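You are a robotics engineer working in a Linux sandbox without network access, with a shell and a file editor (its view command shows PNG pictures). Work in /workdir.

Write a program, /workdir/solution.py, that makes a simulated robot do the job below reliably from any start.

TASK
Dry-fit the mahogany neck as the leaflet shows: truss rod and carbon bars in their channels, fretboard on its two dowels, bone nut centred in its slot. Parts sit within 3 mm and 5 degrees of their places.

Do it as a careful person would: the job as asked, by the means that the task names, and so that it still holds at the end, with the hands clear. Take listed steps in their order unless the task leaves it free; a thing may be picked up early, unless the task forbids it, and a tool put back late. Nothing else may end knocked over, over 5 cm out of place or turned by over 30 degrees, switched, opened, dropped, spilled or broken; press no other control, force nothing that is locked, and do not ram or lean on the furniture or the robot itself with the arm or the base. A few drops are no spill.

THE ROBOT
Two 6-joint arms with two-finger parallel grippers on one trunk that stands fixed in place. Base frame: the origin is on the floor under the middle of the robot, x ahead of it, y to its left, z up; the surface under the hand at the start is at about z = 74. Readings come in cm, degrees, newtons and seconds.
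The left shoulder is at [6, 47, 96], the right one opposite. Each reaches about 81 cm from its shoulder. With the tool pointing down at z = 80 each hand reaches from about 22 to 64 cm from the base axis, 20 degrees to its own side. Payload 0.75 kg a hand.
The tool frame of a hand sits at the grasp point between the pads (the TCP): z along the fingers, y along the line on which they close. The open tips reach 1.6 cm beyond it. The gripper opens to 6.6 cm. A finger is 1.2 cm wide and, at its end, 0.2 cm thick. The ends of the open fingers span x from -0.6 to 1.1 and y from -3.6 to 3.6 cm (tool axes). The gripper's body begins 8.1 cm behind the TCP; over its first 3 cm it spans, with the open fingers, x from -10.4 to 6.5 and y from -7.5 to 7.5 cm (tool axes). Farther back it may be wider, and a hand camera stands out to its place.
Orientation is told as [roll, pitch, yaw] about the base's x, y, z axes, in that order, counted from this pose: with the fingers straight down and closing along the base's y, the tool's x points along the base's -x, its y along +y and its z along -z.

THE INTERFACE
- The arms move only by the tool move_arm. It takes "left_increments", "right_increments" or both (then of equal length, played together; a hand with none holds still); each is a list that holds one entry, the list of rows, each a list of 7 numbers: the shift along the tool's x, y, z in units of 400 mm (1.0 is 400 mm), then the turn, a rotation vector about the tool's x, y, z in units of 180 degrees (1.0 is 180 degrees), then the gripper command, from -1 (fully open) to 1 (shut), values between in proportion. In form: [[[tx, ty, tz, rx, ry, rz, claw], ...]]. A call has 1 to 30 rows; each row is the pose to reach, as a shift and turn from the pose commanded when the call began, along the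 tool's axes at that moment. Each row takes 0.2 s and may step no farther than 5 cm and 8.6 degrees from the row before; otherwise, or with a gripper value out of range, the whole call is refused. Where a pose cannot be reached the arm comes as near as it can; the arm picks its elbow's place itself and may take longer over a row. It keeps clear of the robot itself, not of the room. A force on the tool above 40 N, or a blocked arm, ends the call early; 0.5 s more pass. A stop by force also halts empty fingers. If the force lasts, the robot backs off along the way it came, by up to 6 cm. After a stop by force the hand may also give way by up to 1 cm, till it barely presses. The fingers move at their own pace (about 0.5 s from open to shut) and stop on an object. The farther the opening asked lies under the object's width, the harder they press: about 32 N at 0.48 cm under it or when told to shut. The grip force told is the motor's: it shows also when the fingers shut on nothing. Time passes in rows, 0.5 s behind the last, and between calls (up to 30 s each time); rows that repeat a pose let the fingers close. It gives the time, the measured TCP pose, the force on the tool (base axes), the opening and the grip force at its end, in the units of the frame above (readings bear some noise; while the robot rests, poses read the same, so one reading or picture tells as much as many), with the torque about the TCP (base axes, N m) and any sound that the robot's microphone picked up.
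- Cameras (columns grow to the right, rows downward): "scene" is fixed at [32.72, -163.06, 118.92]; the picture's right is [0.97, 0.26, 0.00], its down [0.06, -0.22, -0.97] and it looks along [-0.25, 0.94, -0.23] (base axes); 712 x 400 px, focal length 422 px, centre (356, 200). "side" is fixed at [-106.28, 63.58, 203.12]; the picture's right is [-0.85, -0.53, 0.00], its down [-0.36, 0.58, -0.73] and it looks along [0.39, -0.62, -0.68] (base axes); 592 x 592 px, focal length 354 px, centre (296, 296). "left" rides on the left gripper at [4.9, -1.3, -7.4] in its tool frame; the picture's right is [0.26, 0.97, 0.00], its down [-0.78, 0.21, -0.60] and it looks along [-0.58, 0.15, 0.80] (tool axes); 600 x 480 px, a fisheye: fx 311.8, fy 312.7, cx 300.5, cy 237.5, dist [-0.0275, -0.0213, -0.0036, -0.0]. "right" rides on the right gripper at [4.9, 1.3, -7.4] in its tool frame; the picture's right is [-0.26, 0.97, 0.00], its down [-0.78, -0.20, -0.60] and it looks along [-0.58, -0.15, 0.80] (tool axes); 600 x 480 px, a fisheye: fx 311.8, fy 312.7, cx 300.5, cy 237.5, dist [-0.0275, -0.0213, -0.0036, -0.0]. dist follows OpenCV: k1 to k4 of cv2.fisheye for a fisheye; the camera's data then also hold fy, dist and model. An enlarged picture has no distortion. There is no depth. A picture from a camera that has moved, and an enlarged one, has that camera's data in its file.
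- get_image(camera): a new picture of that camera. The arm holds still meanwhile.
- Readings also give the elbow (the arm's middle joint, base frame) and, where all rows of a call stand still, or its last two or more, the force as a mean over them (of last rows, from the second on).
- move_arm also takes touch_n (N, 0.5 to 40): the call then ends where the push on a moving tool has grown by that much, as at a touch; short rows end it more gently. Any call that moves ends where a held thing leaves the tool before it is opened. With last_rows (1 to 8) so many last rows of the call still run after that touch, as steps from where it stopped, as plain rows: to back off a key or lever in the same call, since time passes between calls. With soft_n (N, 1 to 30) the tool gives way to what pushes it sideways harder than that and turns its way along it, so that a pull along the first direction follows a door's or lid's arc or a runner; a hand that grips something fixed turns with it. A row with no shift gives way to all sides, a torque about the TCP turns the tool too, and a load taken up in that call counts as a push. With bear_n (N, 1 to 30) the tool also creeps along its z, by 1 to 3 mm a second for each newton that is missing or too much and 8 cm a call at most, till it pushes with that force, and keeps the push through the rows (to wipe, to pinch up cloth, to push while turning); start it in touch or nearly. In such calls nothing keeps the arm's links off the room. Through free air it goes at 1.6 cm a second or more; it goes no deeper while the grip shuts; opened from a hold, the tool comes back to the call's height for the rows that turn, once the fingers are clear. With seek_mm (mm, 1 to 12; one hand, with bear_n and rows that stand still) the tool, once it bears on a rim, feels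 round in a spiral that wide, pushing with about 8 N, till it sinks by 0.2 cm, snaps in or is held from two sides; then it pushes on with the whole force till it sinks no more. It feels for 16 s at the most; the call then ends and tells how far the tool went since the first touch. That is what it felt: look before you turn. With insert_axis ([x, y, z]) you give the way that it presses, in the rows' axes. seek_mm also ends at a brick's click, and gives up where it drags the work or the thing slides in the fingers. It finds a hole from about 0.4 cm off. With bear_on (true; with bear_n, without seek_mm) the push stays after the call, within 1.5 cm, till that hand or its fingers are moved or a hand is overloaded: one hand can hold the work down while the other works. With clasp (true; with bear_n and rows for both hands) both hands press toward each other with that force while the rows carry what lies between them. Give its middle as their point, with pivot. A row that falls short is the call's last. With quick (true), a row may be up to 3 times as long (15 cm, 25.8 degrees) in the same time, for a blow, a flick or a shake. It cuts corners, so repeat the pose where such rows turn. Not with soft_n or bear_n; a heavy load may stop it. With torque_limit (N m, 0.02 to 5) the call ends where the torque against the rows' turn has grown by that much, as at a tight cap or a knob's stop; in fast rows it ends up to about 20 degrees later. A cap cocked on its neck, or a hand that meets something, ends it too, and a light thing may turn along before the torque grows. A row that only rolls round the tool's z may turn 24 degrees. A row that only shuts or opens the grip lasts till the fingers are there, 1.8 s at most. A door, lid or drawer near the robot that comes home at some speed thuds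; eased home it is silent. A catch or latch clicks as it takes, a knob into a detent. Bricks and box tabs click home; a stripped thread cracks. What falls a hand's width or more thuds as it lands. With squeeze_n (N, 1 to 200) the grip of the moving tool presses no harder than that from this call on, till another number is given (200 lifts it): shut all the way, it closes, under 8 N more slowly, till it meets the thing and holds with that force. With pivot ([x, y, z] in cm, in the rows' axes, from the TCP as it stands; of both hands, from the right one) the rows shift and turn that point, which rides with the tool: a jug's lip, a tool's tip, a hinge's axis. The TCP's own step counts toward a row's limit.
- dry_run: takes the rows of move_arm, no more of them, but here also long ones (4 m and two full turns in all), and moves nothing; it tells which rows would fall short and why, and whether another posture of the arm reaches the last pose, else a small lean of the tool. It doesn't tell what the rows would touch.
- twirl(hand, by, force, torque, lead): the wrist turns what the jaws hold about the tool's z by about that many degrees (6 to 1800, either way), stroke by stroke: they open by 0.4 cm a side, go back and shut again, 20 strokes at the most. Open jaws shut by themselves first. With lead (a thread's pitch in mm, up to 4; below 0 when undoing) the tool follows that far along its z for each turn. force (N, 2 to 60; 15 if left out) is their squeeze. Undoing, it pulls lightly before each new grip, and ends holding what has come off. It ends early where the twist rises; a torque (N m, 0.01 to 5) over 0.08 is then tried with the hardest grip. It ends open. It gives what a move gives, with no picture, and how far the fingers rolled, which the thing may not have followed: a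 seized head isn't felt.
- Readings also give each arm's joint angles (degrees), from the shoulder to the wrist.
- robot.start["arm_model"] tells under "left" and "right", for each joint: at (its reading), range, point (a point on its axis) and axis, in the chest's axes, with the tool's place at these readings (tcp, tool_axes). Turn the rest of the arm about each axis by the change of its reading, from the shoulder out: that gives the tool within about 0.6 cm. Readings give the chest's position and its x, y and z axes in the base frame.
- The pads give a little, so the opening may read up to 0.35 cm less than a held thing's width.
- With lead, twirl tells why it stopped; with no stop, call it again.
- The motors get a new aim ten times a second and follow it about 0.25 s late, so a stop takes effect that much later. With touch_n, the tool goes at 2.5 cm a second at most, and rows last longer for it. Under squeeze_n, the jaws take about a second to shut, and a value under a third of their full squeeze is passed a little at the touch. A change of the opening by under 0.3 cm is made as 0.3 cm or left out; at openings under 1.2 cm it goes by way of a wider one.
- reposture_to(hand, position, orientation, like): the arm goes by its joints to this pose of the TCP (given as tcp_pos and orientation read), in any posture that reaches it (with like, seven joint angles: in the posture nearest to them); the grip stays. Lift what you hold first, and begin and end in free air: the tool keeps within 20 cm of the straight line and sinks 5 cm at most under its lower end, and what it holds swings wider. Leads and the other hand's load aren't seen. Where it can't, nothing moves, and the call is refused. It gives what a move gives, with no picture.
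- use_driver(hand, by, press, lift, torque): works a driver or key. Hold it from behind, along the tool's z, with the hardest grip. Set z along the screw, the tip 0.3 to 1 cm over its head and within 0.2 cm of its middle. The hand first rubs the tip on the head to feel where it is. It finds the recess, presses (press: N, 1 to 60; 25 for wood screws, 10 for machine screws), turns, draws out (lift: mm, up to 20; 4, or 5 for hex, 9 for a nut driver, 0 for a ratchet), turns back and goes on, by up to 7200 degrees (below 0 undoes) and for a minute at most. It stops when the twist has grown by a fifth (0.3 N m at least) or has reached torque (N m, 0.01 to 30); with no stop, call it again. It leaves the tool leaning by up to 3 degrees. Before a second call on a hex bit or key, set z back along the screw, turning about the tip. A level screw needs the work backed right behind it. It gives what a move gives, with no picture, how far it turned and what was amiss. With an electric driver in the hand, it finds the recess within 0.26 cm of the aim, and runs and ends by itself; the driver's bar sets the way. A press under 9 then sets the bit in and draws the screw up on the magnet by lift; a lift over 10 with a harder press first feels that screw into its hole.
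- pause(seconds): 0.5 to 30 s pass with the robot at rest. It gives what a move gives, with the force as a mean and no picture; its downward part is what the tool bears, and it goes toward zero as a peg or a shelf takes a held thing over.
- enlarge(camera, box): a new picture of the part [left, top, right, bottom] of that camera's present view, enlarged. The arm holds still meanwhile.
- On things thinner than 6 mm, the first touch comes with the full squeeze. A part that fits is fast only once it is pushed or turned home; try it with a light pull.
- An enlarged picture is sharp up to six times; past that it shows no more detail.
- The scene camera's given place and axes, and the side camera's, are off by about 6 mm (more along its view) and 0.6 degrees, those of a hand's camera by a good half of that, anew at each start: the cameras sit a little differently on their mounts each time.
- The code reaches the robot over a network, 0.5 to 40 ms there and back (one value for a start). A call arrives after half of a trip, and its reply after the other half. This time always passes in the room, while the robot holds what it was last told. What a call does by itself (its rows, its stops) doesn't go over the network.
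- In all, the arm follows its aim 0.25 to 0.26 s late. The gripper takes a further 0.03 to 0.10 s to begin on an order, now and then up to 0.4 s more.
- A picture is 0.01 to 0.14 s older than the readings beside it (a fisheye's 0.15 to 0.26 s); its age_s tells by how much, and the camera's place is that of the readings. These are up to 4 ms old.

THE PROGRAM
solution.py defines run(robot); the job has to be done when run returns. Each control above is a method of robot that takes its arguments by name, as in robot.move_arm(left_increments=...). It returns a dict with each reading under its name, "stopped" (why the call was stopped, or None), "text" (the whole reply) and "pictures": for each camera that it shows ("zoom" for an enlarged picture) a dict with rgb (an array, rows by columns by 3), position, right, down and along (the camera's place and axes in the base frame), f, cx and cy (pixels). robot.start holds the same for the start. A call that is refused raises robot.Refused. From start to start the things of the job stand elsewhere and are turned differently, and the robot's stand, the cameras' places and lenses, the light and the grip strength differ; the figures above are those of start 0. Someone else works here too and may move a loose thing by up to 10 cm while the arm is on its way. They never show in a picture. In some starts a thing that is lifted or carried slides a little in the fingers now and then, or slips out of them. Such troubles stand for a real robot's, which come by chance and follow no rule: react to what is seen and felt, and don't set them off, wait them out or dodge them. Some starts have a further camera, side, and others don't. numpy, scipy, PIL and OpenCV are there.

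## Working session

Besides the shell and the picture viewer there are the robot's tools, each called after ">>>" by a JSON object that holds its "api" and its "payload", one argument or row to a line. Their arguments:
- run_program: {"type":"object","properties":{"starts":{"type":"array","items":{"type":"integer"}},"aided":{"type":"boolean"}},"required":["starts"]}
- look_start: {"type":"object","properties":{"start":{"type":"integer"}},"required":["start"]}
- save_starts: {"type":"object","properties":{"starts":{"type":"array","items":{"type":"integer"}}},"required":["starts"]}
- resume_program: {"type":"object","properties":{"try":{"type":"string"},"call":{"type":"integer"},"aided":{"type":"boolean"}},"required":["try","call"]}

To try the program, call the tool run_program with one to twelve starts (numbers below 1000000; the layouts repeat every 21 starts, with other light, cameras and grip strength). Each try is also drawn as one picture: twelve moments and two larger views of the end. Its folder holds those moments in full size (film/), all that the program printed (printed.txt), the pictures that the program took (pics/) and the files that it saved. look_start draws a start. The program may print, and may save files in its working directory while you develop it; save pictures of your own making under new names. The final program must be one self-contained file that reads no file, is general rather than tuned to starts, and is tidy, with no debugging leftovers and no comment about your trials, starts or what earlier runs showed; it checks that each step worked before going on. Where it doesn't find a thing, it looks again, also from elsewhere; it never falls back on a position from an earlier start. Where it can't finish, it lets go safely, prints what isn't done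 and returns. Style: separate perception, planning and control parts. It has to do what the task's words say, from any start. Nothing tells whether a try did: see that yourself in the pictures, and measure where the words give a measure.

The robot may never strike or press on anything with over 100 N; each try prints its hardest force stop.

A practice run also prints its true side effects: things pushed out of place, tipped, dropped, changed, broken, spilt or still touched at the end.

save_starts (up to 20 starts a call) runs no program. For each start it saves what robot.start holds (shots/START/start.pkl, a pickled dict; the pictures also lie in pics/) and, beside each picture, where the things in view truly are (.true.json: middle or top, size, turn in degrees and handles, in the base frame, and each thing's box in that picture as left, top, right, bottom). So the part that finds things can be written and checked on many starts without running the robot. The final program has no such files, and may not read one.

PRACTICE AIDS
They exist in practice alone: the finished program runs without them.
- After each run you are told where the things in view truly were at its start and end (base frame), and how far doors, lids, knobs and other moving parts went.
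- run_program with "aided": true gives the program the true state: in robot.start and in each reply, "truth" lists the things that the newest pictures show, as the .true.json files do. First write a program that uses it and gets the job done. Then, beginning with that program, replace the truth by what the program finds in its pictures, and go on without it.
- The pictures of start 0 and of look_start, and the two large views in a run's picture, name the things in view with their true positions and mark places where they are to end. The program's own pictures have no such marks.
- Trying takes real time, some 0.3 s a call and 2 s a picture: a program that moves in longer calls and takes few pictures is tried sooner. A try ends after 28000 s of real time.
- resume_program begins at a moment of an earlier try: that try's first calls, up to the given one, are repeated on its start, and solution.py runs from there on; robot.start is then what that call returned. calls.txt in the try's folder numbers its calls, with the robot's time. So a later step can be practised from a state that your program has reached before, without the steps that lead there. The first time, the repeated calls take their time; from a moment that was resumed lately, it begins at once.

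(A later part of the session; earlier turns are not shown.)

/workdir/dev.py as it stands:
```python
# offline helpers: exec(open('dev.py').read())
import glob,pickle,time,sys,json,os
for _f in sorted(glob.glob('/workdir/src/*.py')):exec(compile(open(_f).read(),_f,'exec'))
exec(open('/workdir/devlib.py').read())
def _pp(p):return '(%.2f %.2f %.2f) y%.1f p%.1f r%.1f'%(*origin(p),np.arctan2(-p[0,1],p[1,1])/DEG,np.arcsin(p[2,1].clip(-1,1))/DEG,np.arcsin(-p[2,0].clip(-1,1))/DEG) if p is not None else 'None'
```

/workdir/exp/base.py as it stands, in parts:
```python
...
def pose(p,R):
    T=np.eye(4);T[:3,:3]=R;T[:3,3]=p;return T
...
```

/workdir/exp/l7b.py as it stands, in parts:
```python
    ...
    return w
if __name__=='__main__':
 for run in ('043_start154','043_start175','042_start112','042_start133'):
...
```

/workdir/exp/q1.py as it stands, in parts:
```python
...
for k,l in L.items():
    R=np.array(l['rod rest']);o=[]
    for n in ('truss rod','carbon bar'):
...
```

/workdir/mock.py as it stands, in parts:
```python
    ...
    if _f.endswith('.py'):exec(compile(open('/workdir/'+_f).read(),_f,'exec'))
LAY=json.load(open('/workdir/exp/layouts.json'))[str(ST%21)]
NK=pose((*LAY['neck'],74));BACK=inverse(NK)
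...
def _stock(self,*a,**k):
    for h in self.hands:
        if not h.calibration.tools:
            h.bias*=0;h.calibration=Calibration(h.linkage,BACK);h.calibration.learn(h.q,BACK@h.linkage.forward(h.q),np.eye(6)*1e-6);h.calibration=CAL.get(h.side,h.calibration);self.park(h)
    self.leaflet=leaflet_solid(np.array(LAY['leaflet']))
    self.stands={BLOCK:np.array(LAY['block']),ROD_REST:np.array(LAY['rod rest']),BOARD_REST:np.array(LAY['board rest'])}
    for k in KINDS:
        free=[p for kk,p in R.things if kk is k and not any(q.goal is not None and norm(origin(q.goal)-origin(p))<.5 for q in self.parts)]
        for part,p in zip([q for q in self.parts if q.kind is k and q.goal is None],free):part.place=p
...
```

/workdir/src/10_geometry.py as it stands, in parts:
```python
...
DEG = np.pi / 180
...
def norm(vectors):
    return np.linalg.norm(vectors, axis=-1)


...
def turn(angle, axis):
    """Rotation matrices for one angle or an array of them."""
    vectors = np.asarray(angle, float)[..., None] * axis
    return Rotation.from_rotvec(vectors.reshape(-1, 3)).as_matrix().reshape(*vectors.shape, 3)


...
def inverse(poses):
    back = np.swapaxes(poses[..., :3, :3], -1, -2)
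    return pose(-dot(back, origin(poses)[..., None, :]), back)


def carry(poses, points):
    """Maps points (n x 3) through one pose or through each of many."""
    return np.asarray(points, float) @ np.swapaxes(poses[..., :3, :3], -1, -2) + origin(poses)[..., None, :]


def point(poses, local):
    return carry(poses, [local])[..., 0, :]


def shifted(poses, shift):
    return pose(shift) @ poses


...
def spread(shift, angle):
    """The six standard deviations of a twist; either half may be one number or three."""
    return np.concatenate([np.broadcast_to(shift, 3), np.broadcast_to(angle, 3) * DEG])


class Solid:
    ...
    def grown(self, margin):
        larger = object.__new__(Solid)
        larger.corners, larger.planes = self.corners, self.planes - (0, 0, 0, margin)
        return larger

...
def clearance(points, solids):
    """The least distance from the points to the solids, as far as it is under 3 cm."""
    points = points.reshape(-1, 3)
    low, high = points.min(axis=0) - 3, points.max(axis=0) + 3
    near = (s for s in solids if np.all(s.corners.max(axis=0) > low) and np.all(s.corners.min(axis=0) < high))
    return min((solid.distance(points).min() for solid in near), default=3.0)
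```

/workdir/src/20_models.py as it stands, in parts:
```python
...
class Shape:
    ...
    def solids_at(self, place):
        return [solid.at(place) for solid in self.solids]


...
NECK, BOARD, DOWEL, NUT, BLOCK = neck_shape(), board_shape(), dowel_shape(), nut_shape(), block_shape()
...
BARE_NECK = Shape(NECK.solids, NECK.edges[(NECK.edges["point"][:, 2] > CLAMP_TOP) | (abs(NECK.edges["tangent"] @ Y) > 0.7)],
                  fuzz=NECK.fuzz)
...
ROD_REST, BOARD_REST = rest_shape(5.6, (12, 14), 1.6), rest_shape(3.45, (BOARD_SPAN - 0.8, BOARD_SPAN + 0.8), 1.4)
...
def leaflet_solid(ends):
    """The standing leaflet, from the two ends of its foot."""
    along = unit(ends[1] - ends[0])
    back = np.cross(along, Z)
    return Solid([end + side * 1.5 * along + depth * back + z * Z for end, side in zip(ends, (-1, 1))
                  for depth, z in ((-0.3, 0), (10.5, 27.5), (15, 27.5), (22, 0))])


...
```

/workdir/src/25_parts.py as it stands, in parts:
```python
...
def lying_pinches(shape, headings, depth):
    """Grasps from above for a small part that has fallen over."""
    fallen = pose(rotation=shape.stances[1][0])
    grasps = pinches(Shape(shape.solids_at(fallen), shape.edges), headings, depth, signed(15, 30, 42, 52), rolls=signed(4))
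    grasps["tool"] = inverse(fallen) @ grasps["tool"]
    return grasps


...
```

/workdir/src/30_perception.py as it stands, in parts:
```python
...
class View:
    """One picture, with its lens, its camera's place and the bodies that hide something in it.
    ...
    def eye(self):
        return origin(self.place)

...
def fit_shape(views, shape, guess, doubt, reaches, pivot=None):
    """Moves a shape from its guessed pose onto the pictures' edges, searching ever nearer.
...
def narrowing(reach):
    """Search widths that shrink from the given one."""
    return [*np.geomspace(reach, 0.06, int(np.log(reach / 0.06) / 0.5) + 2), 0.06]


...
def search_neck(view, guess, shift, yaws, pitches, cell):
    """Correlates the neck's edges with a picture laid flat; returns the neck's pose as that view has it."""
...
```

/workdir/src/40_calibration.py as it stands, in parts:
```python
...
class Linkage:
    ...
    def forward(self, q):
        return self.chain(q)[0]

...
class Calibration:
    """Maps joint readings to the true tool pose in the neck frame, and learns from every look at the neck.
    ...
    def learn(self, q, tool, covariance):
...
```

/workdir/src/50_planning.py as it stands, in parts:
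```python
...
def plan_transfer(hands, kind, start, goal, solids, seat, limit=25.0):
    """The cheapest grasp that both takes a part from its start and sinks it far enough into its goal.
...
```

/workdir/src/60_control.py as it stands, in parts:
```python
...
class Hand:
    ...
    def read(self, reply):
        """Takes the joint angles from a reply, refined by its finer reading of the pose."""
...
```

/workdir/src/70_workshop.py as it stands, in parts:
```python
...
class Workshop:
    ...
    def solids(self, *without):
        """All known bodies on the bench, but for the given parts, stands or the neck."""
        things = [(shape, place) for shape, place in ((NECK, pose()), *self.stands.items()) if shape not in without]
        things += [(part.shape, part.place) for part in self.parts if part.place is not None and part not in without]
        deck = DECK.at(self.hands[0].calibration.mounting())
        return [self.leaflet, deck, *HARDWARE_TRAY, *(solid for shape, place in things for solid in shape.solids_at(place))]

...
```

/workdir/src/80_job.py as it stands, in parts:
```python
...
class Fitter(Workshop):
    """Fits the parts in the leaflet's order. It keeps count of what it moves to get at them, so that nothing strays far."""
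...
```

View /workdir/v/a.png

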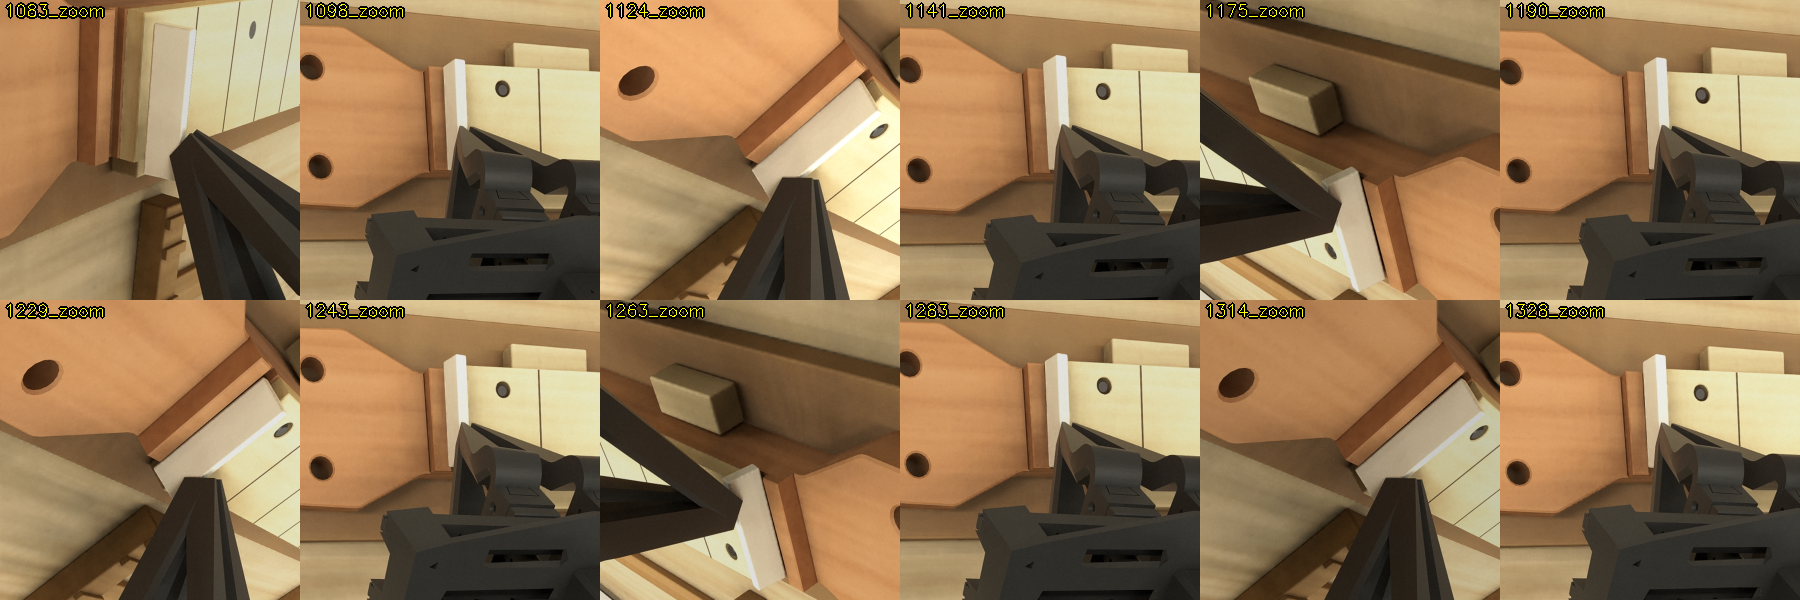

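```bash
cd /workdir; for r in 043_start131 045_start212; do echo == $r; sed -n '/plan nut/,$p' runs/$r/out.txt | grep -vE ' look |cand|found|inspect' | sed -E 's/^\[ *([0-9]+) (c[0-9]+)[^]]*\] /\1 /; s/measure nut sup //; s/ d \[.*\] w/ w/; s/ NECK.*//; s/([[ (-])0\./\1./g' | cut -c1-210 | head -75; done
```

```text
== 043_start131
397 plan nut right cost 4.0 tip [.09 -1.1 .63] z [-.05 .62 -.79] y [1 0 -.07] q [45 65 37 -10 88 -39] [50 68 36 -34 54 -117] to (.00 15.28 3.40) y-90.0
401 .86/276 x .76/118 (-10.34 4.62 1.45) y174.2 p-26.0 r-.6 w 2.68 T[-10.3 4.6 1.4] y-6 t26
      land 20/-19 28/-12 26/12 25/23 11/5      land 7/6 10/19 5/-8 4/-3
402 gripped .36 26N
406 .81/224 x .60/67 (-.15 15.02 4.61) y-90.5 p-.4 r2.5 w .36 T[-.2 15.1 4.6] y90 t3
407 room .09
      land 30/10 58/-157 28/-53 6/-15
411 .86/213 x .63/51 (-.06 15.34 4.44) y-90.4 p0.2 r4.5 w .36 T[-.1 15.4 4.4] y90 t6
      land 10/-55 8/13 19/-45 14/18 11/2 5/-11 8/15 7/15 8/-12 3/9
412 hover [-.03 .02 .11] [-.03 -.01 .13] [-.03 0 .12]
   sank 0N[-.12 -.15 -.16]   sank 3N[-.11 -.16 -.19]
413 inside .13
417 .86/192 x .63/65 (-.28 15.09 3.62) y-89.5 p0.2 r4.3 w .36 T[-.3 15.2 3.6] y91 t7
418 OFFSETS [-.28 -.16 .21] [-.28 -.12 .23] [-.29 -.23 .22]
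      land 2/-59 55/-5 9/-7
422 .83/168 x .55/40 (.07 15.41 4.40) y-90.2 p-.3 r4.4 w .36 T[0 15.5 4.4] y90 t6
      land 7/-52 27/-52 11/22 17/21 16/22 9/20 3/9
423 hover [0 -.05 .12] [0 -.05 .11] [0 -.06 .12]
   sank 0N[-.18 -.04 .01]   sank 3N[-.23 -.02 -.03]
424 inside .18
428 .89/210 x .64/61 (-.42 15.09 3.65) y-89.5 p0.5 r4.7 w .36 T[-.4 15.2 3.6] y90 t7
429 OFFSETS [-.42 -.16 .23] [-.42 -.12 .26] [-.43 -.24 .24]
      land 7/-44 53/-24 12/5
433 .86/211 x .61/51 (.00 15.28 4.25) y-90.7 p-.4 r4.4 w .36 T[0 15.4 4.2] y90 t6
      land 18/-36 4/11 4/14 10/-9 13/-15 17/-16 24/-43 15/-13 25/-26 11/-3 5/17 3/-3
434 hover [-.02 .04 .23] [-.02 .03 .21] [-.02 .02 .22]
   sank 0N[-.19 -.1 -.15]
435 inside .13
439 .88/209 x .63/65 (-.39 15.09 3.64) y-89.5 p0.0 r3.8 w .36 T[-.4 15.2 3.6] y90 t6
440 OFFSETS [-.39 -.17 .24] [-.39 -.13 .24] [-.39 -.23 .24]
      land 14/-36 68/-39 8/-4
444 .88/211 x .71/51 (-.02 15.38 4.18) y-90.5 p-.1 r4.5 w .36 T[-.1 15.5 4.2] y90 t7
      land 11/-29 10/11 6/10 12/2 14/-10 18/-25 22/-51 7/4 6/-8 3/5
445 hover [-.01 .04 .15] [-.01 .01 .15] [-.01 .02 .15]
   sank 0N[-.19 -.12 -.12]   sank 3N[-.17 -.13 -.15]
446 inside .12
450 .88/212 x .64/64 (-.29 15.09 3.67) y-89.2 p0.5 r4.1 w .36 T[-.3 15.2 3.6] y91 t7
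451 OFFSETS [-.29 -.17 .25] [-.29 -.11 .29] [-.3 -.23 .27]
      land 5/-43 50/-19 10/22
455 .84/166 x .60/40 (.03 15.36 4.18) y-90.3 p-.6 r4.4 w .36 T[0 15.5 4.2] y90 t7
      land 3/-31 19/-16 9/-14 8/-2 16/-41 10/4 19/28 12/13 9/23 8/10 3/-4
456 hover [.01 -.08 .24] [.01 -.1 .21] [.02 -.1 .22]
   sank 0N[-.15 -.04 0]   sank 3N[-.19 -.01 -.02]
457 inside .13
461 .90/210 x .68/63 (-.36 15.09 3.66) y-89.6 p0.3 r4.7 w .36 T[-.4 15.2 3.6] y90 t7
462 OFFSETS [-.35 -.15 .25] [-.36 -.12 .28] [-.36 -.23 .26]
      land 7/-25 65/-42 11/27
466 .84/221 x .67/69 (-.10 15.32 3.96) y-90.7 p-.3 r4.3 w .36 T[-.1 15.4 3.9] y89 t6
      land 19/-7 6/2 13/-30 15/-15 9/-5 9/2 6/-17 9/-22 12/-10 5/11
467 hover [-.02 .03 .1] [-.02 0 .09] [-.02 .01 .09]
   sank 0N[-.05 -.01 -.01]   sank 3N[-.15 -.04 -.01]
468 inside .1
472 .90/208 x .73/62 (-.53 15.07 3.64) y-89.5 p0.1 r4.7 w .36 T[-.5 15.2 3.6] y90 t7
473 OFFSETS [-.53 -.17 .24] [-.53 -.14 .25] [-.53 -.25 .24]
      land 1/-27 57/-5 22/-43 11/-28
477 .81/166 x .50/40 (.03 15.42 4.49) y-90.6 p-.1 r4.2 w .36 T[0 15.5 4.4] y90 t6
      land 3/-60 18/-22 13/18 12/22 9/9 12/-5 11/19 15/-16 7/19 3/-3
478 hover [.02 .01 .23] [.02 -.02 .23] [.02 0 .23]
   sank 0N[-.07 .02 -.02]   sank 3N[-.13 -.01 -.04]
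479 inside .11
483 .87/211 x .62/65 (-.45 15.11 3.68) y-89.4 p0.2 r4.3 w .36 T[-.5 15.2 3.6] y91 t7
484 OFFSETS [-.44 -.14 .28] [-.44 -.09 .3] [-.45 -.21 .28]
Setback: the nut does not go in.
488 .69/129 x .44/41 (-19.76 12.29 2.83) y-89.6 p0.4 r1.2 w .36 T[-19.7 12.4 2.7] y90 t3
      land 9/-54 6/5
510 plan nut right cost 3.2 tip [.09 -.44 .68] z [-.05 .71 -.71] y [1 0 -.07] q [68 46 94 -70 44 -57] [51 66 43 -46 48 -106] to (.00 15.28 3.40) y-90.0
514 .93/379 x .75/89 (-19.85 12.14 .69) y-90.4 p-.3 r0.5 w 3.28 T[-19.8 12.1 .6] y89 t0
      land 12/1 36/2 2/-5      land 3/4
515 gripped .36 26N
519 .58/146 x .69/42 (.16 15.02 4.79) y-90.3 p0.3 r3.6 w .36 T[.1 15 4.7] y90 t5
520 room .09
      land 17/-22 3/3
524 .87/144 x .70/40 (-.13 15.55 4.39) y-90.6 p-1.3 r3.1 w .36 T[-.2 15.6 4.3] y90 t4
      land 14/-54 16/-33 20/-36 14/29 12/24 11/29 15/27 7/21 8/-7 7/17 7/-20 7/-12
525 hover [.05 -.01 .32] [.05 -.02 .24] [.07 .01 .28]
== 045_start212
328 plan nut right cost 3.7 tip [0 1.18 .71] z [0 -.77 -.64] y [1 0 0] q [15 43 101 61 60 -138] [54 67 42 -54 50 83] to (.00 15.28 3.40) y90.0
332 .78/460 x .75/115 (-16.51 -4.06 .68) y-160.4 p-.1 r0.6 w 1.46 T[-16.4 -4 .6] y199 t0
      land 27/-15 30/-4 5/-1      land 19/17 8/1
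333 gripped .38 21N
337 .79/275 x .78/85 (.18 15.16 4.33) y89.8 p0.6 r-1.4 w .38 T[.1 15.2 4.3] y90 t2
338 room .09
      land 28/62 56/-161 8/-4
342 .83/276 x .76/85 (.10 15.52 4.32) y90.0 p-.2 r-3.9 w .38 T[.1 15.6 4.3] y90 t5
      land 10/-43 13/-12 6/20 3/10 6/-12 3/-3
343 hover [-.02 .02 .23] [-.02 .03 .23] [-.02 .03 .23]
   sank 0N[-.06 -.19 -.15]
344 inside .14
348 .87/181 x .77/87 (-.17 15.22 3.56) y90.2 p-.6 r-4.2 w .38 T[-.2 15.2 3.5] y90 t5
349 OFFSETS [-.17 0 .19] [-.17 -.02 .14] [-.18 -.09 .16]
353 .91/272 x .79/84 (.17 15.29 3.83) y90.3 p-.5 r-4.3 w .38 T[.1 15.3 3.8] y90 t6
354 OFFSETS [.17 .07 .45] [.17 .05 .41] [.16 -.03 .42]
      land 24/26 52/-210 28/-12 23/-6 20/-17 8/-7
358 .79/224 x .85/86 (.12 15.47 4.40) y89.9 p-.5 r-5.2 w .38 T[0 15.5 4.4] y90 t6
      land 12/-53 13/-4 7/13 4/7 5/-8 4/14 9/-4 5/-2
359 hover [-.04 -.01 .22] [-.04 0 .19] [-.05 -.02 .21]
   sank 0N[-.15 -.06 .08]   sank 3N[-.21 -.05 -.01]
360 inside .19
364 .90/278 x .76/92 (-.29 15.16 3.75) y90.3 p-.7 r-4.5 w .38 T[-.4 15.1 3.7] y90 t7
365 OFFSETS [-.28 -.06 .38] [-.28 -.08 .33] [-.29 -.16 .35]
      land 14/-72 61/7 6/2
369 .83/222 x .88/85 (.13 15.56 4.38) y89.4 p0.1 r-4.5 w .38 T[0 15.5 4.4] y89 t6
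      land 15/-48 14/-21 5/13 4/6
370 hover [-.04 -.03 .14] [-.04 .04 .16] [-.04 -.01 .15]
   sank 0N[-.12 -.12 -.18]
371 inside .2
375 .92/149 x .90/81 (-.34 15.20 3.57) y90.1 p-.3 r-5.4 w .38 T[-.4 15.1 3.6] y90 t6
376 OFFSETS [-.33 -.02 .19] [-.33 -.02 .16] [-.34 -.13 .17]
380 .89/210 x .89/73 (.18 15.18 3.72) y89.8 p-.5 r-5.3 w .38 T[.1 15.1 3.7] y90 t6
381 OFFSETS [.18 -.04 .34] [.18 -.03 .31] [.17 -.15 .32]
      land 37/-56 46/-230 24/37 14/20
385 .85/172 x .84/67 (-.06 15.44 4.14) y90.1 p-.4 r-4.9 w .38 T[-.2 15.5 4.2] y90 t6
      land 7/-25 21/25 3/-19 7/-6 15/-28 16/-32 11/7
386 hover [-.1 .03 .16] [-.1 .03 .13] [-.11 .01 .15]
   sank 0N[-.09 -.15 -.08]   sank 3N[-.21 -.17 -.16]
387 inside .19
391 .87/191 x .78/90 (-.39 15.19 3.59) y90.1 p-.7 r-4.7 w .38 T[-.4 15.2 3.6] y90 t6
392 OFFSETS [-.38 -.03 .22] [-.38 -.04 .17] [-.39 -.13 .19]
396 .90/220 x .85/80 (.21 15.16 3.69) y90.2 p-.5 r-5.2 w .38 T[.1 15.2 3.7] y90 t6
397 OFFSETS [.22 -.06 .31] [.22 -.07 .28] [.21 -.17 .29]
      land 20/3 37/-155 5/-22
401 .82/179 x .85/74 (-.01 15.52 4.46) y90.3 p-.8 r-4.6 w .38 T[-.1 15.5 4.5] y90 t6
      land 17/-60 15/6 13/-18 13/10 6/14 11/-14 4/7
402 hover [.04 -.08 .19] [.04 -.09 .13] [.03 -.1 .16]
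   sank 0N[-.11 -.04 .02]   sank 3N[-.22 -.03 -.05]
403 inside .2
407 .91/146 x .86/83 (-.23 15.21 3.55) y90.5 p-.3 r-5.1 w .38 T[-.3 15.2 3.6] y90 t6
408 OFFSETS [-.23 .01 .17] [-.23 -.03 .14] [-.23 -.11 .15]
412 .86/205 x .86/71 (.27 15.22 3.83) y90.7 p-1.0 r-5.0 w .38 T[.1 15.2 3.8] y90 t6
413 OFFSETS [.27 .02 .47] [.28 -.03 .39] [.26 -.11 .42]
      land 12/-55 3/3
417 .84/274 x .86/84 (-.02 15.62 4.31) y90.4 p0.4 r-3.8 w .38 T[-.1 15.6 4.3] y90 t5
      land 14/-42 6/-35 20/27 4/21 6/-26 7/9 7/5 15/19 20/8 10/-7 12/-3
418 hover [.11 .08 .2] [.11 .09 .23] [.12 .09 .21]
   sank 0N[.04 -.03 -.01]   sank 3N[-.01 -.18 -.21]
419 inside .23
423 .93/147 x .92/85 (-.08 15.25 3.54) y90.4 p-.0 r-4.7 w .38 T[-.2 15.3 3.5] y90 t5
424 OFFSETS [-.08 .04 .14] [-.08 .01 .14] [-.08 -.08 .13]
428 .95/285 x .90/121 (-.20 15.26 3.41) y89.8 p0.4 r0.4 w 1.49 T[-.2 15.3 3.4] y90 t0
429 OFFSETS [-.2 -.02 -.01] [-.2 -.01 .02] [-.19 -.01 .01]
      land 5/-99 59/34 14/-11 9/-9 14/-21 11/14 16/-6 9/-7 10/10 6/8   sank 0N[.04 .07 -.05]   sank 3N[.1 .16 -.09]
434 .56/261 x .17/110 (-.03 15.24 3.40) y90.0 p0.4 r0.5 w 2.00 T[-.9 15.2 3.4] y90 t0
Setback: the nut is not where it should be.
458 plan nut left cost 4.2 tip [.09 1.14 .68] z [-.05 -.71 -.71] y [1 0 -.07] q [-54 65 45 50 46 -81] [-54 66 42 50 47 -79] to (.00 15.28 3.40) y90.0
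462 .95/290 x .83/72 (-.92 15.25 3.41) y90.2 p0.7 r-1.2 w 1.46 T[-.9 15.2 3.4] y90 t0
      land 23/45 43/4 14/-27 11/-24 2/-13 12/24 1/-13      land 22/21 13/4 15/-7 10/-12 8/-2
463 gripped .38 21N
467 .86/147 x .82/49 (.06 15.53 4.94) y90.3 p0.1 r3.5 w .38 T[0 15.6 4.9] y90 t4
468 room .12
      land 20/-21 22/-146 4/-45 10/-24
472 .90/147 x .85/48 (.13 15.61 4.36) y89.7 p-.9 r5.2 w .38 T[.1 15.6 4.4] y90 t6
```

```bash
cd /workdir; cat devlib.py | head -40; cat > exp/nut404.py <<'EOF'
import glob,json,sys
for _f in sorted(glob.glob('/workdir/src/*.py')):exec(compile(open(_f).read(),_f,'exec'))
np.set_printoptions(precision=2,suppress=True,linewidth=200)
RUN=sys.argv[1];NK=pose((58,-15.4,74));D=f'/workdir/runs/{RUN}/pics/'
names={int(p.split('/')[-1].split('_')[0]):p[:-5] for p in glob.glob(D+'*.json')}
def load(i):
    d=json.load(open(names[i]+'.json'));d['rgb']=cv2.imread(names[i]+'.png')[...,::-1].copy();v=View(d);v.place=inverse(NK)@v.reported;return v
idx=sorted(names)
def side(i):return names[i].split('_')[-1]
lo,hi=int(sys.argv[2]),int(sys.argv[3])
BS=BOARD.solids_at(BOARD_KIND.goals[0])
corr={}
def fix(i):
    V=[load(i)]+([load(i+1)] if i+1 in names and side(i+1)=='zoom' else [])
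    for v in V:v.screens=[s.grown(.06) for s in BS]
    w=V[0];g=search_neck(w,pose(),8,np.arange(-8,8.1,1.5),(-4,-2,0,2,4),0.3);g=search_neck(w,g,2,np.arange(-2,2.1,.5),(-1,0,1),0.15)
    for v in V:v.place=inverse(g)@v.place
    f=fit_shape(V,NECK,pose(),spread(1.5,3),narrowing(.6),w.eye);f=fit_shape(V,BARE_NECK,f.place,spread(.15,.3),narrowing(.15),w.eye)
    for v in V:v.place=inverse(f.place)@v.place;v.screens=BS+[s for s in NECK.solids];v.doubt=np.diag(spread(.01,.01)**2)
    return V,f.quality
for i in idx:
    if not(lo<=i<=hi) or side(i)!='right':continue
    d=json.load(open(names[i]+'.json'))
    if np.linalg.norm(np.array(d['position'])-[58,0,77.5])>13.5:continue
    L=[j for j in idx if i-14<j<i and side(j)=='left'][-2:]
    if len(L)<2:continue
    R=[fix(j) for j in L];V=[v for r in R for v in r[0]];G=NUT_KIND.goals[0]
    fit=max((fit_shape(V,NUT,shifted(G,(x,y,z)),spread(.3,5),narrowing(.4)) for x in(-.3,.2) for y,z in((0,.1),(-.1,.3),(.2,1))),key=lambda f:f.merit)
    o=carry(fit.place,NUT_KIND.marks)-carry(G,NUT_KIND.marks)
    for v in V:v.screens=NUT.solids_at(fit.place)
    b=fit_shape(V,BOARD,BOARD_KIND.goals[0],spread(.2,.1),narrowing(.25));e=point(b.place,(0,23.5,0))-point(BOARD_KIND.goals[0],(0,23.5,0))
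    print(i,'q %.2f %.2f | %.2f'%(R[0][1],R[1][1],fit.quality),o[0],o[1],o[2],'board',e,flush=True)
EOF
export OPENBLAS_NUM_THREADS=1; (timeout 500 python3 exp/nut404.py 050_start404 1080 1900 > /tmp/n1.txt 2>&1 &  timeout 500 python3 exp/nut404.py 050_start404 2060 3170 > /tmp/n2.txt 2>&1; wait); cat /tmp/n1.txt /tmp/n2.txt | sed -E 's/([[ (-])0\./\1./g; s/ +/ /g'
```

```text
np.set_printoptions(precision=3,suppress=True,linewidth=190)
def dot_at(im,u,col,r=1.2):
    if np.all(abs(u)<5000):cv2.circle(im,tuple(int(v) for v in np.round(u*16)),int(r*16),col,-1,cv2.LINE_AA,4)
def canvas(view):return np.ascontiguousarray(view.picture['rgb'][...,::-1]).copy()
def draw(view,shape,place,im=None,reach=.06):
    im=canvas(view) if im is None else im
    m=match_edges(view,shape,place,reach)
    if not len(m.points):return im
    ok=m.found&(abs(m.misses(place))<3*np.hypot(.4*m.pixel,.012))
    for u,k in zip(view.pixels(carry(place,m.points)),ok):dot_at(im,u,(0,255,0) if k else(255,0,255),1.3)
    return im
def wire(view,solids,im=None,col=(0,255,255)):
    im=canvas(view) if im is None else im
    for s in solids:
        for u in view.pixels(s.wires(.15)):dot_at(im,u,col,.7)
    return im
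def sheet(ims,cols=4,size=400,out='/workdir/v/a.png'):
    o=[]
    for i in ims:
        s=size/max(i.shape[:2]);i=cv2.resize(i,None,fx=s,fy=s,interpolation=cv2.INTER_AREA if s<1 else cv2.INTER_CUBIC);o.append(i)
    h=max(i.shape[0] for i in o);w=max(i.shape[1] for i in o)
    o=[cv2.copyMakeBorder(i,0,h-i.shape[0],0,w-i.shape[1],0) for i in o]
    while len(o)%cols:o.append(o[0]*0)
    cv2.imwrite(out,np.vstack([np.hstack(o[k:k+cols]) for k in range(0,len(o),cols)]))
def label(im,t):
    cv2.putText(im,t,(4,22),0,.7,(0,0,0),4);cv2.putText(im,t,(4,22),0,.7,(0,255,255),1);return im
def tw(t):return np.r_[t[:3],t[3:]/DEG]
def load_survey(d):
    S=pickle.load(open(glob.glob(f'/workdir/runs/{d}*/survey.pkl')[0],'rb'));V=[]
    for e in S['views']:
        v=View(e['picture']);vars(v).update(e);v.fingers=[Solid(c) for c in e['fingers']];V.append(v)
    return S,V
def part_ortho(V,place,xs,ys,z,cell,maxres=.06):
    import warnings;warnings.simplefilter('ignore')
    G0=plane_grid(xs,ys,z,cell);GG=carry(place,G0.reshape(-1,3)).reshape(G0.shape);out=[];FF=[finger_free(v) for v in V]
    for k in range(0,GG.shape[1],200):
        G=GG[:,k:k+200];st=[np.full(G.shape,np.nan,np.float32)]
        C=G[::5,::5]
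        for v,ff in zip(V,FF):
            res=norm(C-v.eye)/v.focal/(unit(v.eye-C)@place[:3,2])
1084 q .85 .71 | .49 [ .08 -.54 .32] [ .1 -.17 .57] [ .17 -.18 .43] board [ .01 -.08 .01]
1099 q .72 .68 | .60 [-.05 .22 .9 ] [-.04 .32 .71] [-.1 .19 .8 ] board [-.01 -.05 -. ]
1125 q .82 .73 | .77 [-.31 -.05 .18] [-.31 -.05 .18] [-.31 -.15 .18] board [-.03 -.17 -. ]
1142 q .82 .69 | .71 [-.03 .37 1.22] [-.03 .4 1.17] [-.05 .2 1.18] board [-.07 -.12 .06]
1176 q .72 .40 | .47 [-.41 .34 .12] [-.41 .34 .08] [-.42 .26 .1 ] board [-.08 -.1 .05]
1191 q .75 .69 | .75 [.08 .23 1.13] [.08 .33 1.18] [.1 .17 1.15] board [-.07 -.16 -.02]
1230 q .84 .76 | .78 [-.31 -.03 .22] [-.31 -.08 .18] [-.32 -.21 .19] board [-.01 -.15 -. ]
1244 q .78 .67 | .74 [-. .31 1.02] [-. .35 1.04] [. .23 1.03] board [ .01 -.12 .01]
1264 q .72 .46 | .39 [-.29 .25 -.04] [-.29 .25 -.07] [-.3 .08 -.07] board [-.04 -.05 .16]
1284 q .82 .68 | .74 [-.08 .17 .82] [-.08 .26 .84] [-.07 .13 .82] board [-.01 -.15 . ]
1315 q .84 .77 | .77 [-.17 -.03 .22] [-.17 -.07 .18] [-.18 -.21 .19] board [-. -.14 -. ]
1329 q .77 .72 | .75 [.18 .15 .95] [.19 .29 1. ] [.2 .12 .97] board [ .01 -.14 .01]
1359 q .71 .46 | .48 [-.04 -.36 -.43] [-.02 -.18 -.1 ] [ .06 -.37 -.27] board [ .02 -.17 -.05]
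1374 q .80 .68 | .77 [-.03 .3 1.14] [-.03 .4 1.21] [-.01 .24 1.17] board [-. -.16 . ]
1396 q .77 .79 | .78 [-.32 -.05 .17] [-.32 -.08 .19] [-.31 -.23 .17] board [-. -.15 -. ]
1571 q .85 .70 | .60 [ .09 -.36 .45] [.13 .08 .72] [.22 .31 .49] board [-.05 -.1 .06]
1585 q .67 .87 | .77 [.04 .38 1.19] [.04 .4 1.14] [.03 .46 1.16] board [-.08 -.12 .04]
1610 q .74 .40 | .62 [-.29 -.05 .12] [-.29 -.01 .15] [-.28 -.13 .13] board [-.09 -.14 .04]
1626 q .73 .88 | .76 [-.04 .18 .95] [-.04 .33 1.03] [-.01 .3 .99] board [-.09 -.11 .02]
1657 q .87 .73 | .74 [.12 .3 1.16] [.12 .3 1.13] [.12 .34 1.15] board [-.11 -.08 .03]
1679 q .70 .74 | .72 [-.35 -.11 .1 ] [-.35 -.1 .07] [-.36 -.16 .08] board [-.08 -.15 .02]
1691 q .82 .68 | .76 [ .13 -.27 .47] [ .13 -.3 .45] [ .12 -.34 .46] board [-.05 -.16 -.02]
1707 q .70 .89 | .74 [-.12 -.16 .74] [-.1 .19 .84] [-.09 -.02 .79] board [-.09 -.15 .03]
1735 q .68 .70 | .73 [-.39 -.01 .14] [-.39 -.07 .1 ] [-.4 -.15 .12] board [-.08 -.16 .02]
1746 q .75 .71 | .69 [ .06 -.14 .38] [ .06 -.16 .4 ] [ .07 -.24 .39] board [-.06 -.19 -.03]
1758 q .86 .75 | .72 [-.02 .42 .99] [-.02 .38 .98] [-.03 .43 .98] board [-.11 -.04 .06]
1781 q .72 .75 | .71 [-.31 -.09 .12] [-.31 -.12 .05] [-.32 -.19 .08] board [-.09 -.18 .01]
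1794 q .81 .68 | .77 [ .28 -.31 .4 ] [ .28 -.32 .36] [ .27 -.36 .38] board [-.04 -.21 -.01]
1809 q .69 .88 | .72 [-.13 .02 .99] [-.13 .15 1.05] [-.11 .08 1.02] board [-.1 -.14 .03]
1829 q .74 .72 | .72 [-.31 .01 .2 ] [-.31 -.05 .08] [-.35 -.11 .14] board [-.08 -.19 .01]
1840 q .76 .89 | .80 [ .11 -.26 .41] [.12 .06 .5 ] [ .14 -.11 .45] board [-.08 -.12 .01]
1855 q .71 .76 | .74 [-.11 .32 1.05] [-.11 .32 1.01] [-.12 .26 1.03] board [-.09 -.18 . ]
1879 q .73 .72 | .72 [-.29 . .23] [-.28 -.07 .06] [-.33 -.13 .14] board [-.08 -.18 .01]
1893 q .80 .68 | .75 [ .18 -.06 .31] [ .18 -.15 .13] [ .13 -.18 .22] board [-.08 -.19 -.01]
2066 q .84 .68 | .62 [ .02 -.24 .01] [ .02 -.39 -.02] [ .01 -.25 -.01] board [-.05 -.12 .05]
2077 q .70 .83 | .73 [-.09 .09 1.03] [-.08 .17 1.27] [-.02 .19 1.15] board [-.1 -.1 .05]
2118 q .72 .61 | .72 [-.43 .02 .19] [-.42 -.03 .11] [-.45 -.04 .15] board [-.09 -.18 .03]
2131 q .70 .90 | .77 [ . -.28 .4 ] [.01 . .5 ] [ .04 -.1 .45] board [-.08 -.08 .04]
2147 q .87 .77 | .75 [-.07 .12 .79] [-.06 -.06 .65] [-.1 .03 .72] board [-.11 -.07 .05]
2173 q .70 .74 | .73 [-.29 -.03 .19] [-.29 -.08 .11] [-.31 -.16 .15] board [-.08 -.18 .01]
2189 q .84 .68 | .75 [.03 .21 .77] [.03 .22 .77] [.04 .11 .77] board [-.1 -.2 -.01]
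2221 q .60 .70 | .72 [-.25 -.02 .13] [-.25 -.08 .11] [-.25 -.14 .12] board [-.1 -.17 .03]
2238 q .77 .68 | .62 [-.19 -.29 .61] [-.17 .11 .83] [-.12 -.13 .72] board [-.09 -.15 .01]
2266 q .61 .75 | .74 [-.35 -.03 .12] [-.35 -.07 .14] [-.35 -.12 .13] board [-.1 -.21 .01]
2279 q .82 .67 | .77 [ .19 -.03 .27] [ .19 -.04 .29] [ .2 -.06 .28] board [-.09 -.19 -. ]
2296 q .70 .85 | .72 [-.01 .27 .92] [-.01 .42 .94] [-.01 .35 .93] board [-.08 -.13 .05]
2320 q .74 .68 | .75 [-.39 -. .2 ] [-.38 -.06 .14] [-.4 -.15 .16] board [-.09 -.19 .01]
2335 q .74 .88 | .74 [.09 .21 .96] [.1 .53 .99] [.1 .35 .97] board [-.11 -.11 .02]
2359 q .75 .71 | .75 [-.26 -.02 .19] [-.26 -.08 .1 ] [-.28 -.17 .14] board [-.08 -.21 .01]
2373 q .74 .60 | .75 [.08 .25 1.01] [.09 .5 1.08] [.11 .39 1.05] board [-.12 -.18 -.01]
2403 q .73 .71 | .72 [-.41 -.02 .19] [-.41 -.05 .15] [-.42 -.14 .17] board [-.08 -.19 .01]
2581 q .85 .70 | .61 [ .05 -.37 .43] [ .05 -.38 .45] [.05 .07 .35] board [-.04 -.09 .08]
2596 q .68 .87 | .76 [.09 .29 1.1 ] [.09 .29 1.02] [.07 .36 1.06] board [-.1 -.13 .04]
2623 q .73 .69 | .75 [-.44 -.05 .02] [-.44 -.06 .07] [-.42 -.13 .04] board [-.09 -.19 .01]
2634 q .74 .87 | .82 [ .13 -.01 .46] [ .13 -.21 .38] [ .11 -.09 .42] board [-.11 -.05 .03]
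2649 q .87 .75 | .80 [.03 .15 .84] [.07 .63 1.12] [.13 .4 .98] board [-.1 -.13 .02]
2671 q .71 .73 | .73 [-.33 -.12 -. ] [-.33 -.11 .01] [-.32 -.18 . ] board [-.09 -.2 . ]
2684 q .81 .70 | .79 [ .23 -.29 .4 ] [ .23 -.29 .42] [ .23 -.34 .41] board [-.09 -.19 -. ]
2702 q .68 .88 | .77 [-.05 .18 .86] [-.04 .3 .81] [-.06 .23 .84] board [-.09 -.15 .01]
2731 q .70 .70 | .77 [-.36 -.01 .06] [-.36 -.07 .05] [-.37 -.13 .05] board [-.09 -.2 .01]
2742 q .71 .87 | .82 [.02 .11 .35] [ .03 -.03 .31] [.01 .04 .33] board [-.1 -.01 .03]
2756 q .86 .74 | .78 [.06 . .95] [.1 .53 1.22] [.16 .28 1.08] board [-.11 -.15 .02]
2784 q .72 .70 | .74 [-.24 -.05 .04] [-.24 -.06 .06] [-.23 -.12 .05] board [-.08 -.17 .02]
3072 q .83 .81 | .92 [-.27 -.05 -. ] [-.27 -.05 .03] [-.26 -.02 .01] board [-.1 -.18 .02]
3166 q .83 .88 | .91 [-.46 -.06 -.01] [-.46 -.05 .03] [-.45 -.03 .01] board [-.08 -.19 . ]
```

```bash
cd /workdir
cat exp/l7b.py | head -30; cat > exp/lyd.py <<'EOF'
import glob,json,sys,pickle,time
for _f in sorted(glob.glob('/workdir/src/*.py')):exec(compile(open(_f).read(),_f,'exec'))
np.set_printoptions(precision=2,suppress=True,linewidth=200)
class R:
    start=pickle.load(open('/workdir/shots/0/start.pkl','rb'))
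def setup(L):
    LAY=json.load(open('/workdir/exp/layouts.json'))[str(L)];BACK=inverse(pose((*LAY['neck'],74)))
    F=Fitter(R)
    for h in F.hands:h.calibration=Calibration(h.linkage,BACK);h.calibration.learn(h.q,BACK@h.linkage.forward(h.q),np.eye(6)*1e-6)
    F.leaflet=leaflet_solid(np.array(LAY['leaflet']));F.stands={BLOCK:np.array(LAY['block']),ROD_REST:np.array(LAY['rod rest']),BOARD_REST:np.array(LAY['board rest'])}
    for p in F.parts:
        if p.kind is BOARD_KIND:p.place=np.array(LAY['fretboard'][0])
    return F,[p for p in F.parts if p.kind is DOWEL_KIND][0]
def lying(x,y,yaw,z=.3):return pose((x,y,z),turn(yaw*DEG,Z)@turn(np.pi/2,Y))
if __name__=='__main__':
    L=int(sys.argv[1]);F,d=setup(L);near=pose((-14,12,.3),turn(np.pi/2,Z)@turn(np.pi/2,X))
    sets={'now':DOWEL_KIND.rough_grasps[0],'ends':lying_pinches(DOWEL,[90],.46),'obl':lying_pinches(DOWEL,[-35,35],.46)}
    print({k:(len(g),g['width'][0].round(2)) for k,g in sets.items()})
    for y in(-29,-10,4,12,20):
        for x,z in((4,1.19),(6.2,.3),(7.4,.3),(9,.3)):
            row=[]
            for yaw in range(0,180,30):
                p=lying(x,y,yaw,z);s=''
                if clearance(carry(p,DOWEL.wires),F.solids(d))<-.05:row.append('   ');continue
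                for k,g in sets.items():
                    t=plan_transfer(F.hands,replace(DOWEL_KIND,grasps=g,rough_grasps=()),p,near,F.solids(d),0);s+=k[0] if t.hand else '.'
                row.append(s)
            print(x,y,row,flush=True)
EOF
export OPENBLAS_NUM_THREADS=1; (timeout 550 python3 exp/lyd.py 8 > /tmp/n1.txt 2>&1 &  timeout 550 python3 exp/lyd.py 3 > /tmp/n2.txt 2>&1; wait); paste /tmp/n1.txt /tmp/n2.txt | tr -d "',"
```

```text
exec(open('/workdir/dev.py').read())
def load_state(run,c=None):
    f=sorted(glob.glob(f'/workdir/runs/{run}/dbg/state_*.pkl'),key=lambda f:int(f.split('_')[-1][:-4]));f=f[0] if c is None else [x for x in f if int(x.split('_')[-1][:-4])<=c][-1]
    S=pickle.load(open(f,'rb'))
    class R:start=pickle.load(open(f'/workdir/runs/{run}/dbg/start.pkl','rb'))
    w=Fitter(R)
    for h,d in zip(w.hands,S['hands']):vars(h.calibration).update(d.pop('cal'));vars(h).update(d)
    for p,(a,b) in zip(w.parts,S['parts']):p.place,p.goal=a,b
    w.leaflet=Solid(S['leaflet']);w.stands={s:p for s,p in zip((BLOCK,ROD_REST,BOARD_REST),S['stands']) if p is not None}
    return w
if __name__=='__main__':
 for run in ('043_start154','043_start175','042_start112','042_start133'):
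    w=load_state(run,850);b=w.parts[5];h=w.hands[0];rest=w.stands[BOARD_REST];P=pose(origin(b.place)*(1,1,0)+1.7*Z,levelled(b.place))
    print(run,'board',_pp(b.place),'rest',_pp(rest),'shoulder',point(h.calibration.mounting(),h.linkage.shoulder).round(1))
    sw=Swing(rest,point(h.calibration.mounting(),h.linkage.shoulder));S=w.solids(b,BOARD_REST)
    for d in (4,5,5.5,6,6.5):
        Q=sw(P,d);Sr=S+BOARD_REST.solids_at(sw(rest,d));o=[]
        for roll in(13,15,17,19,21):
            G=pinches(BOARD,(0,180),.3,signed(10,15,20,25,30),-np.arange(0,15,1.),(roll,-roll),lever=12)
            T=Q@G['tool'];q=h.calibration.joints(T);ok=np.isfinite(strain(q))
            r=np.array([finger_room(t,wd,Sr) for t,wd in zip(T[ok],G['width'][ok])]);good=r>.03
            off=point(G['tool'][ok][good],TIP)[:,1]
            o+=['r%d %d/%d %s'%(roll,good.sum(),ok.sum(),'off %.0f..%.0f'%(off.max(),off.min()) if good.any() else 'room %.2f'%r.max(initial=-9))]
        print('  d',d,_pp(Q)[:26],'clear %.1f'%clearance(carry(sw(rest,d),BOARD_REST.wires),NECK.solids),*o,sep=' | ')
{now: (27 np.float64(0.61)) ends: (27 np.float64(1.8)) obl: (54 np.float64(0.75))}	{now: (27 np.float64(0.61)) ends: (27 np.float64(1.8)) obl: (54 np.float64(0.75))}
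4 -29 [n.. ... ... ... ... ...]	4 -29 [n.. ... ... .e. ... ...]
6.2 -29 [n.o n.o neo neo neo n.o]	6.2 -29 [n.o n.o neo neo neo n.o]
7.4 -29 [neo neo neo neo neo neo]	7.4 -29 [neo neo neo neo neo neo]
9 -29 [neo neo neo neo neo neo]	9 -29 [n.o n.o n.o neo neo n.o]
4 -10 [n.. ..o ... .e. ... ..o]	4 -10 [n.. ..o ... .e. ... ..o]
6.2 -10 [n.o n.o neo neo neo n.o]	6.2 -10 [n.o n.o neo neo neo n.o]
7.4 -10 [neo neo neo neo neo neo]	7.4 -10 [neo neo neo neo neo neo]
9 -10 [n.. ..o ... .e. ... ..o]	9 -10 [... ... ... .e. ... ...]
4 4 [n.. ..o ... .e. ... ..o]	4 4 [n.. ..o .e. .e. .e. ..o]
6.2 4 [n.o n.o ..o .e. ... ..o]	6.2 4 [n.o n.o neo neo .eo n.o]
7.4 4 [n.o n.o n.o neo .eo neo]	7.4 4 [..o ..o .e. .eo n.o    ]
9 4 [n.o n.o n.o .eo .eo ..o]	9 4 [                       ]
4 12 [            ... ...    ]	4 12 [            ... ...    ]
6.2 12 [... n.. ..o ... ... ...]	6.2 12 [n.o n.o n.o .e. .eo n.o]
7.4 12 [... ... ..o ... .e. ..o]	7.4 12 [n.o n.o n.o neo neo n.o]
9 12 [... ... ... ... ... ...]	9 12 [... ... ... ... ... ...]
4 20 [            ...        ]	4 20 [            ...        ]
6.2 20 [n.. ..o ... ... ..o n..]	6.2 20 [n.. n.o ..o ... ..o n.o]
7.4 20 [..o ..o .e. ..o n.o n.o]	7.4 20 [n.o neo neo n.o neo neo]
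9 20 [n.o ... .e. ..o ..o ...]	9 20 [..o ne. neo ..o .e. .eo]
```

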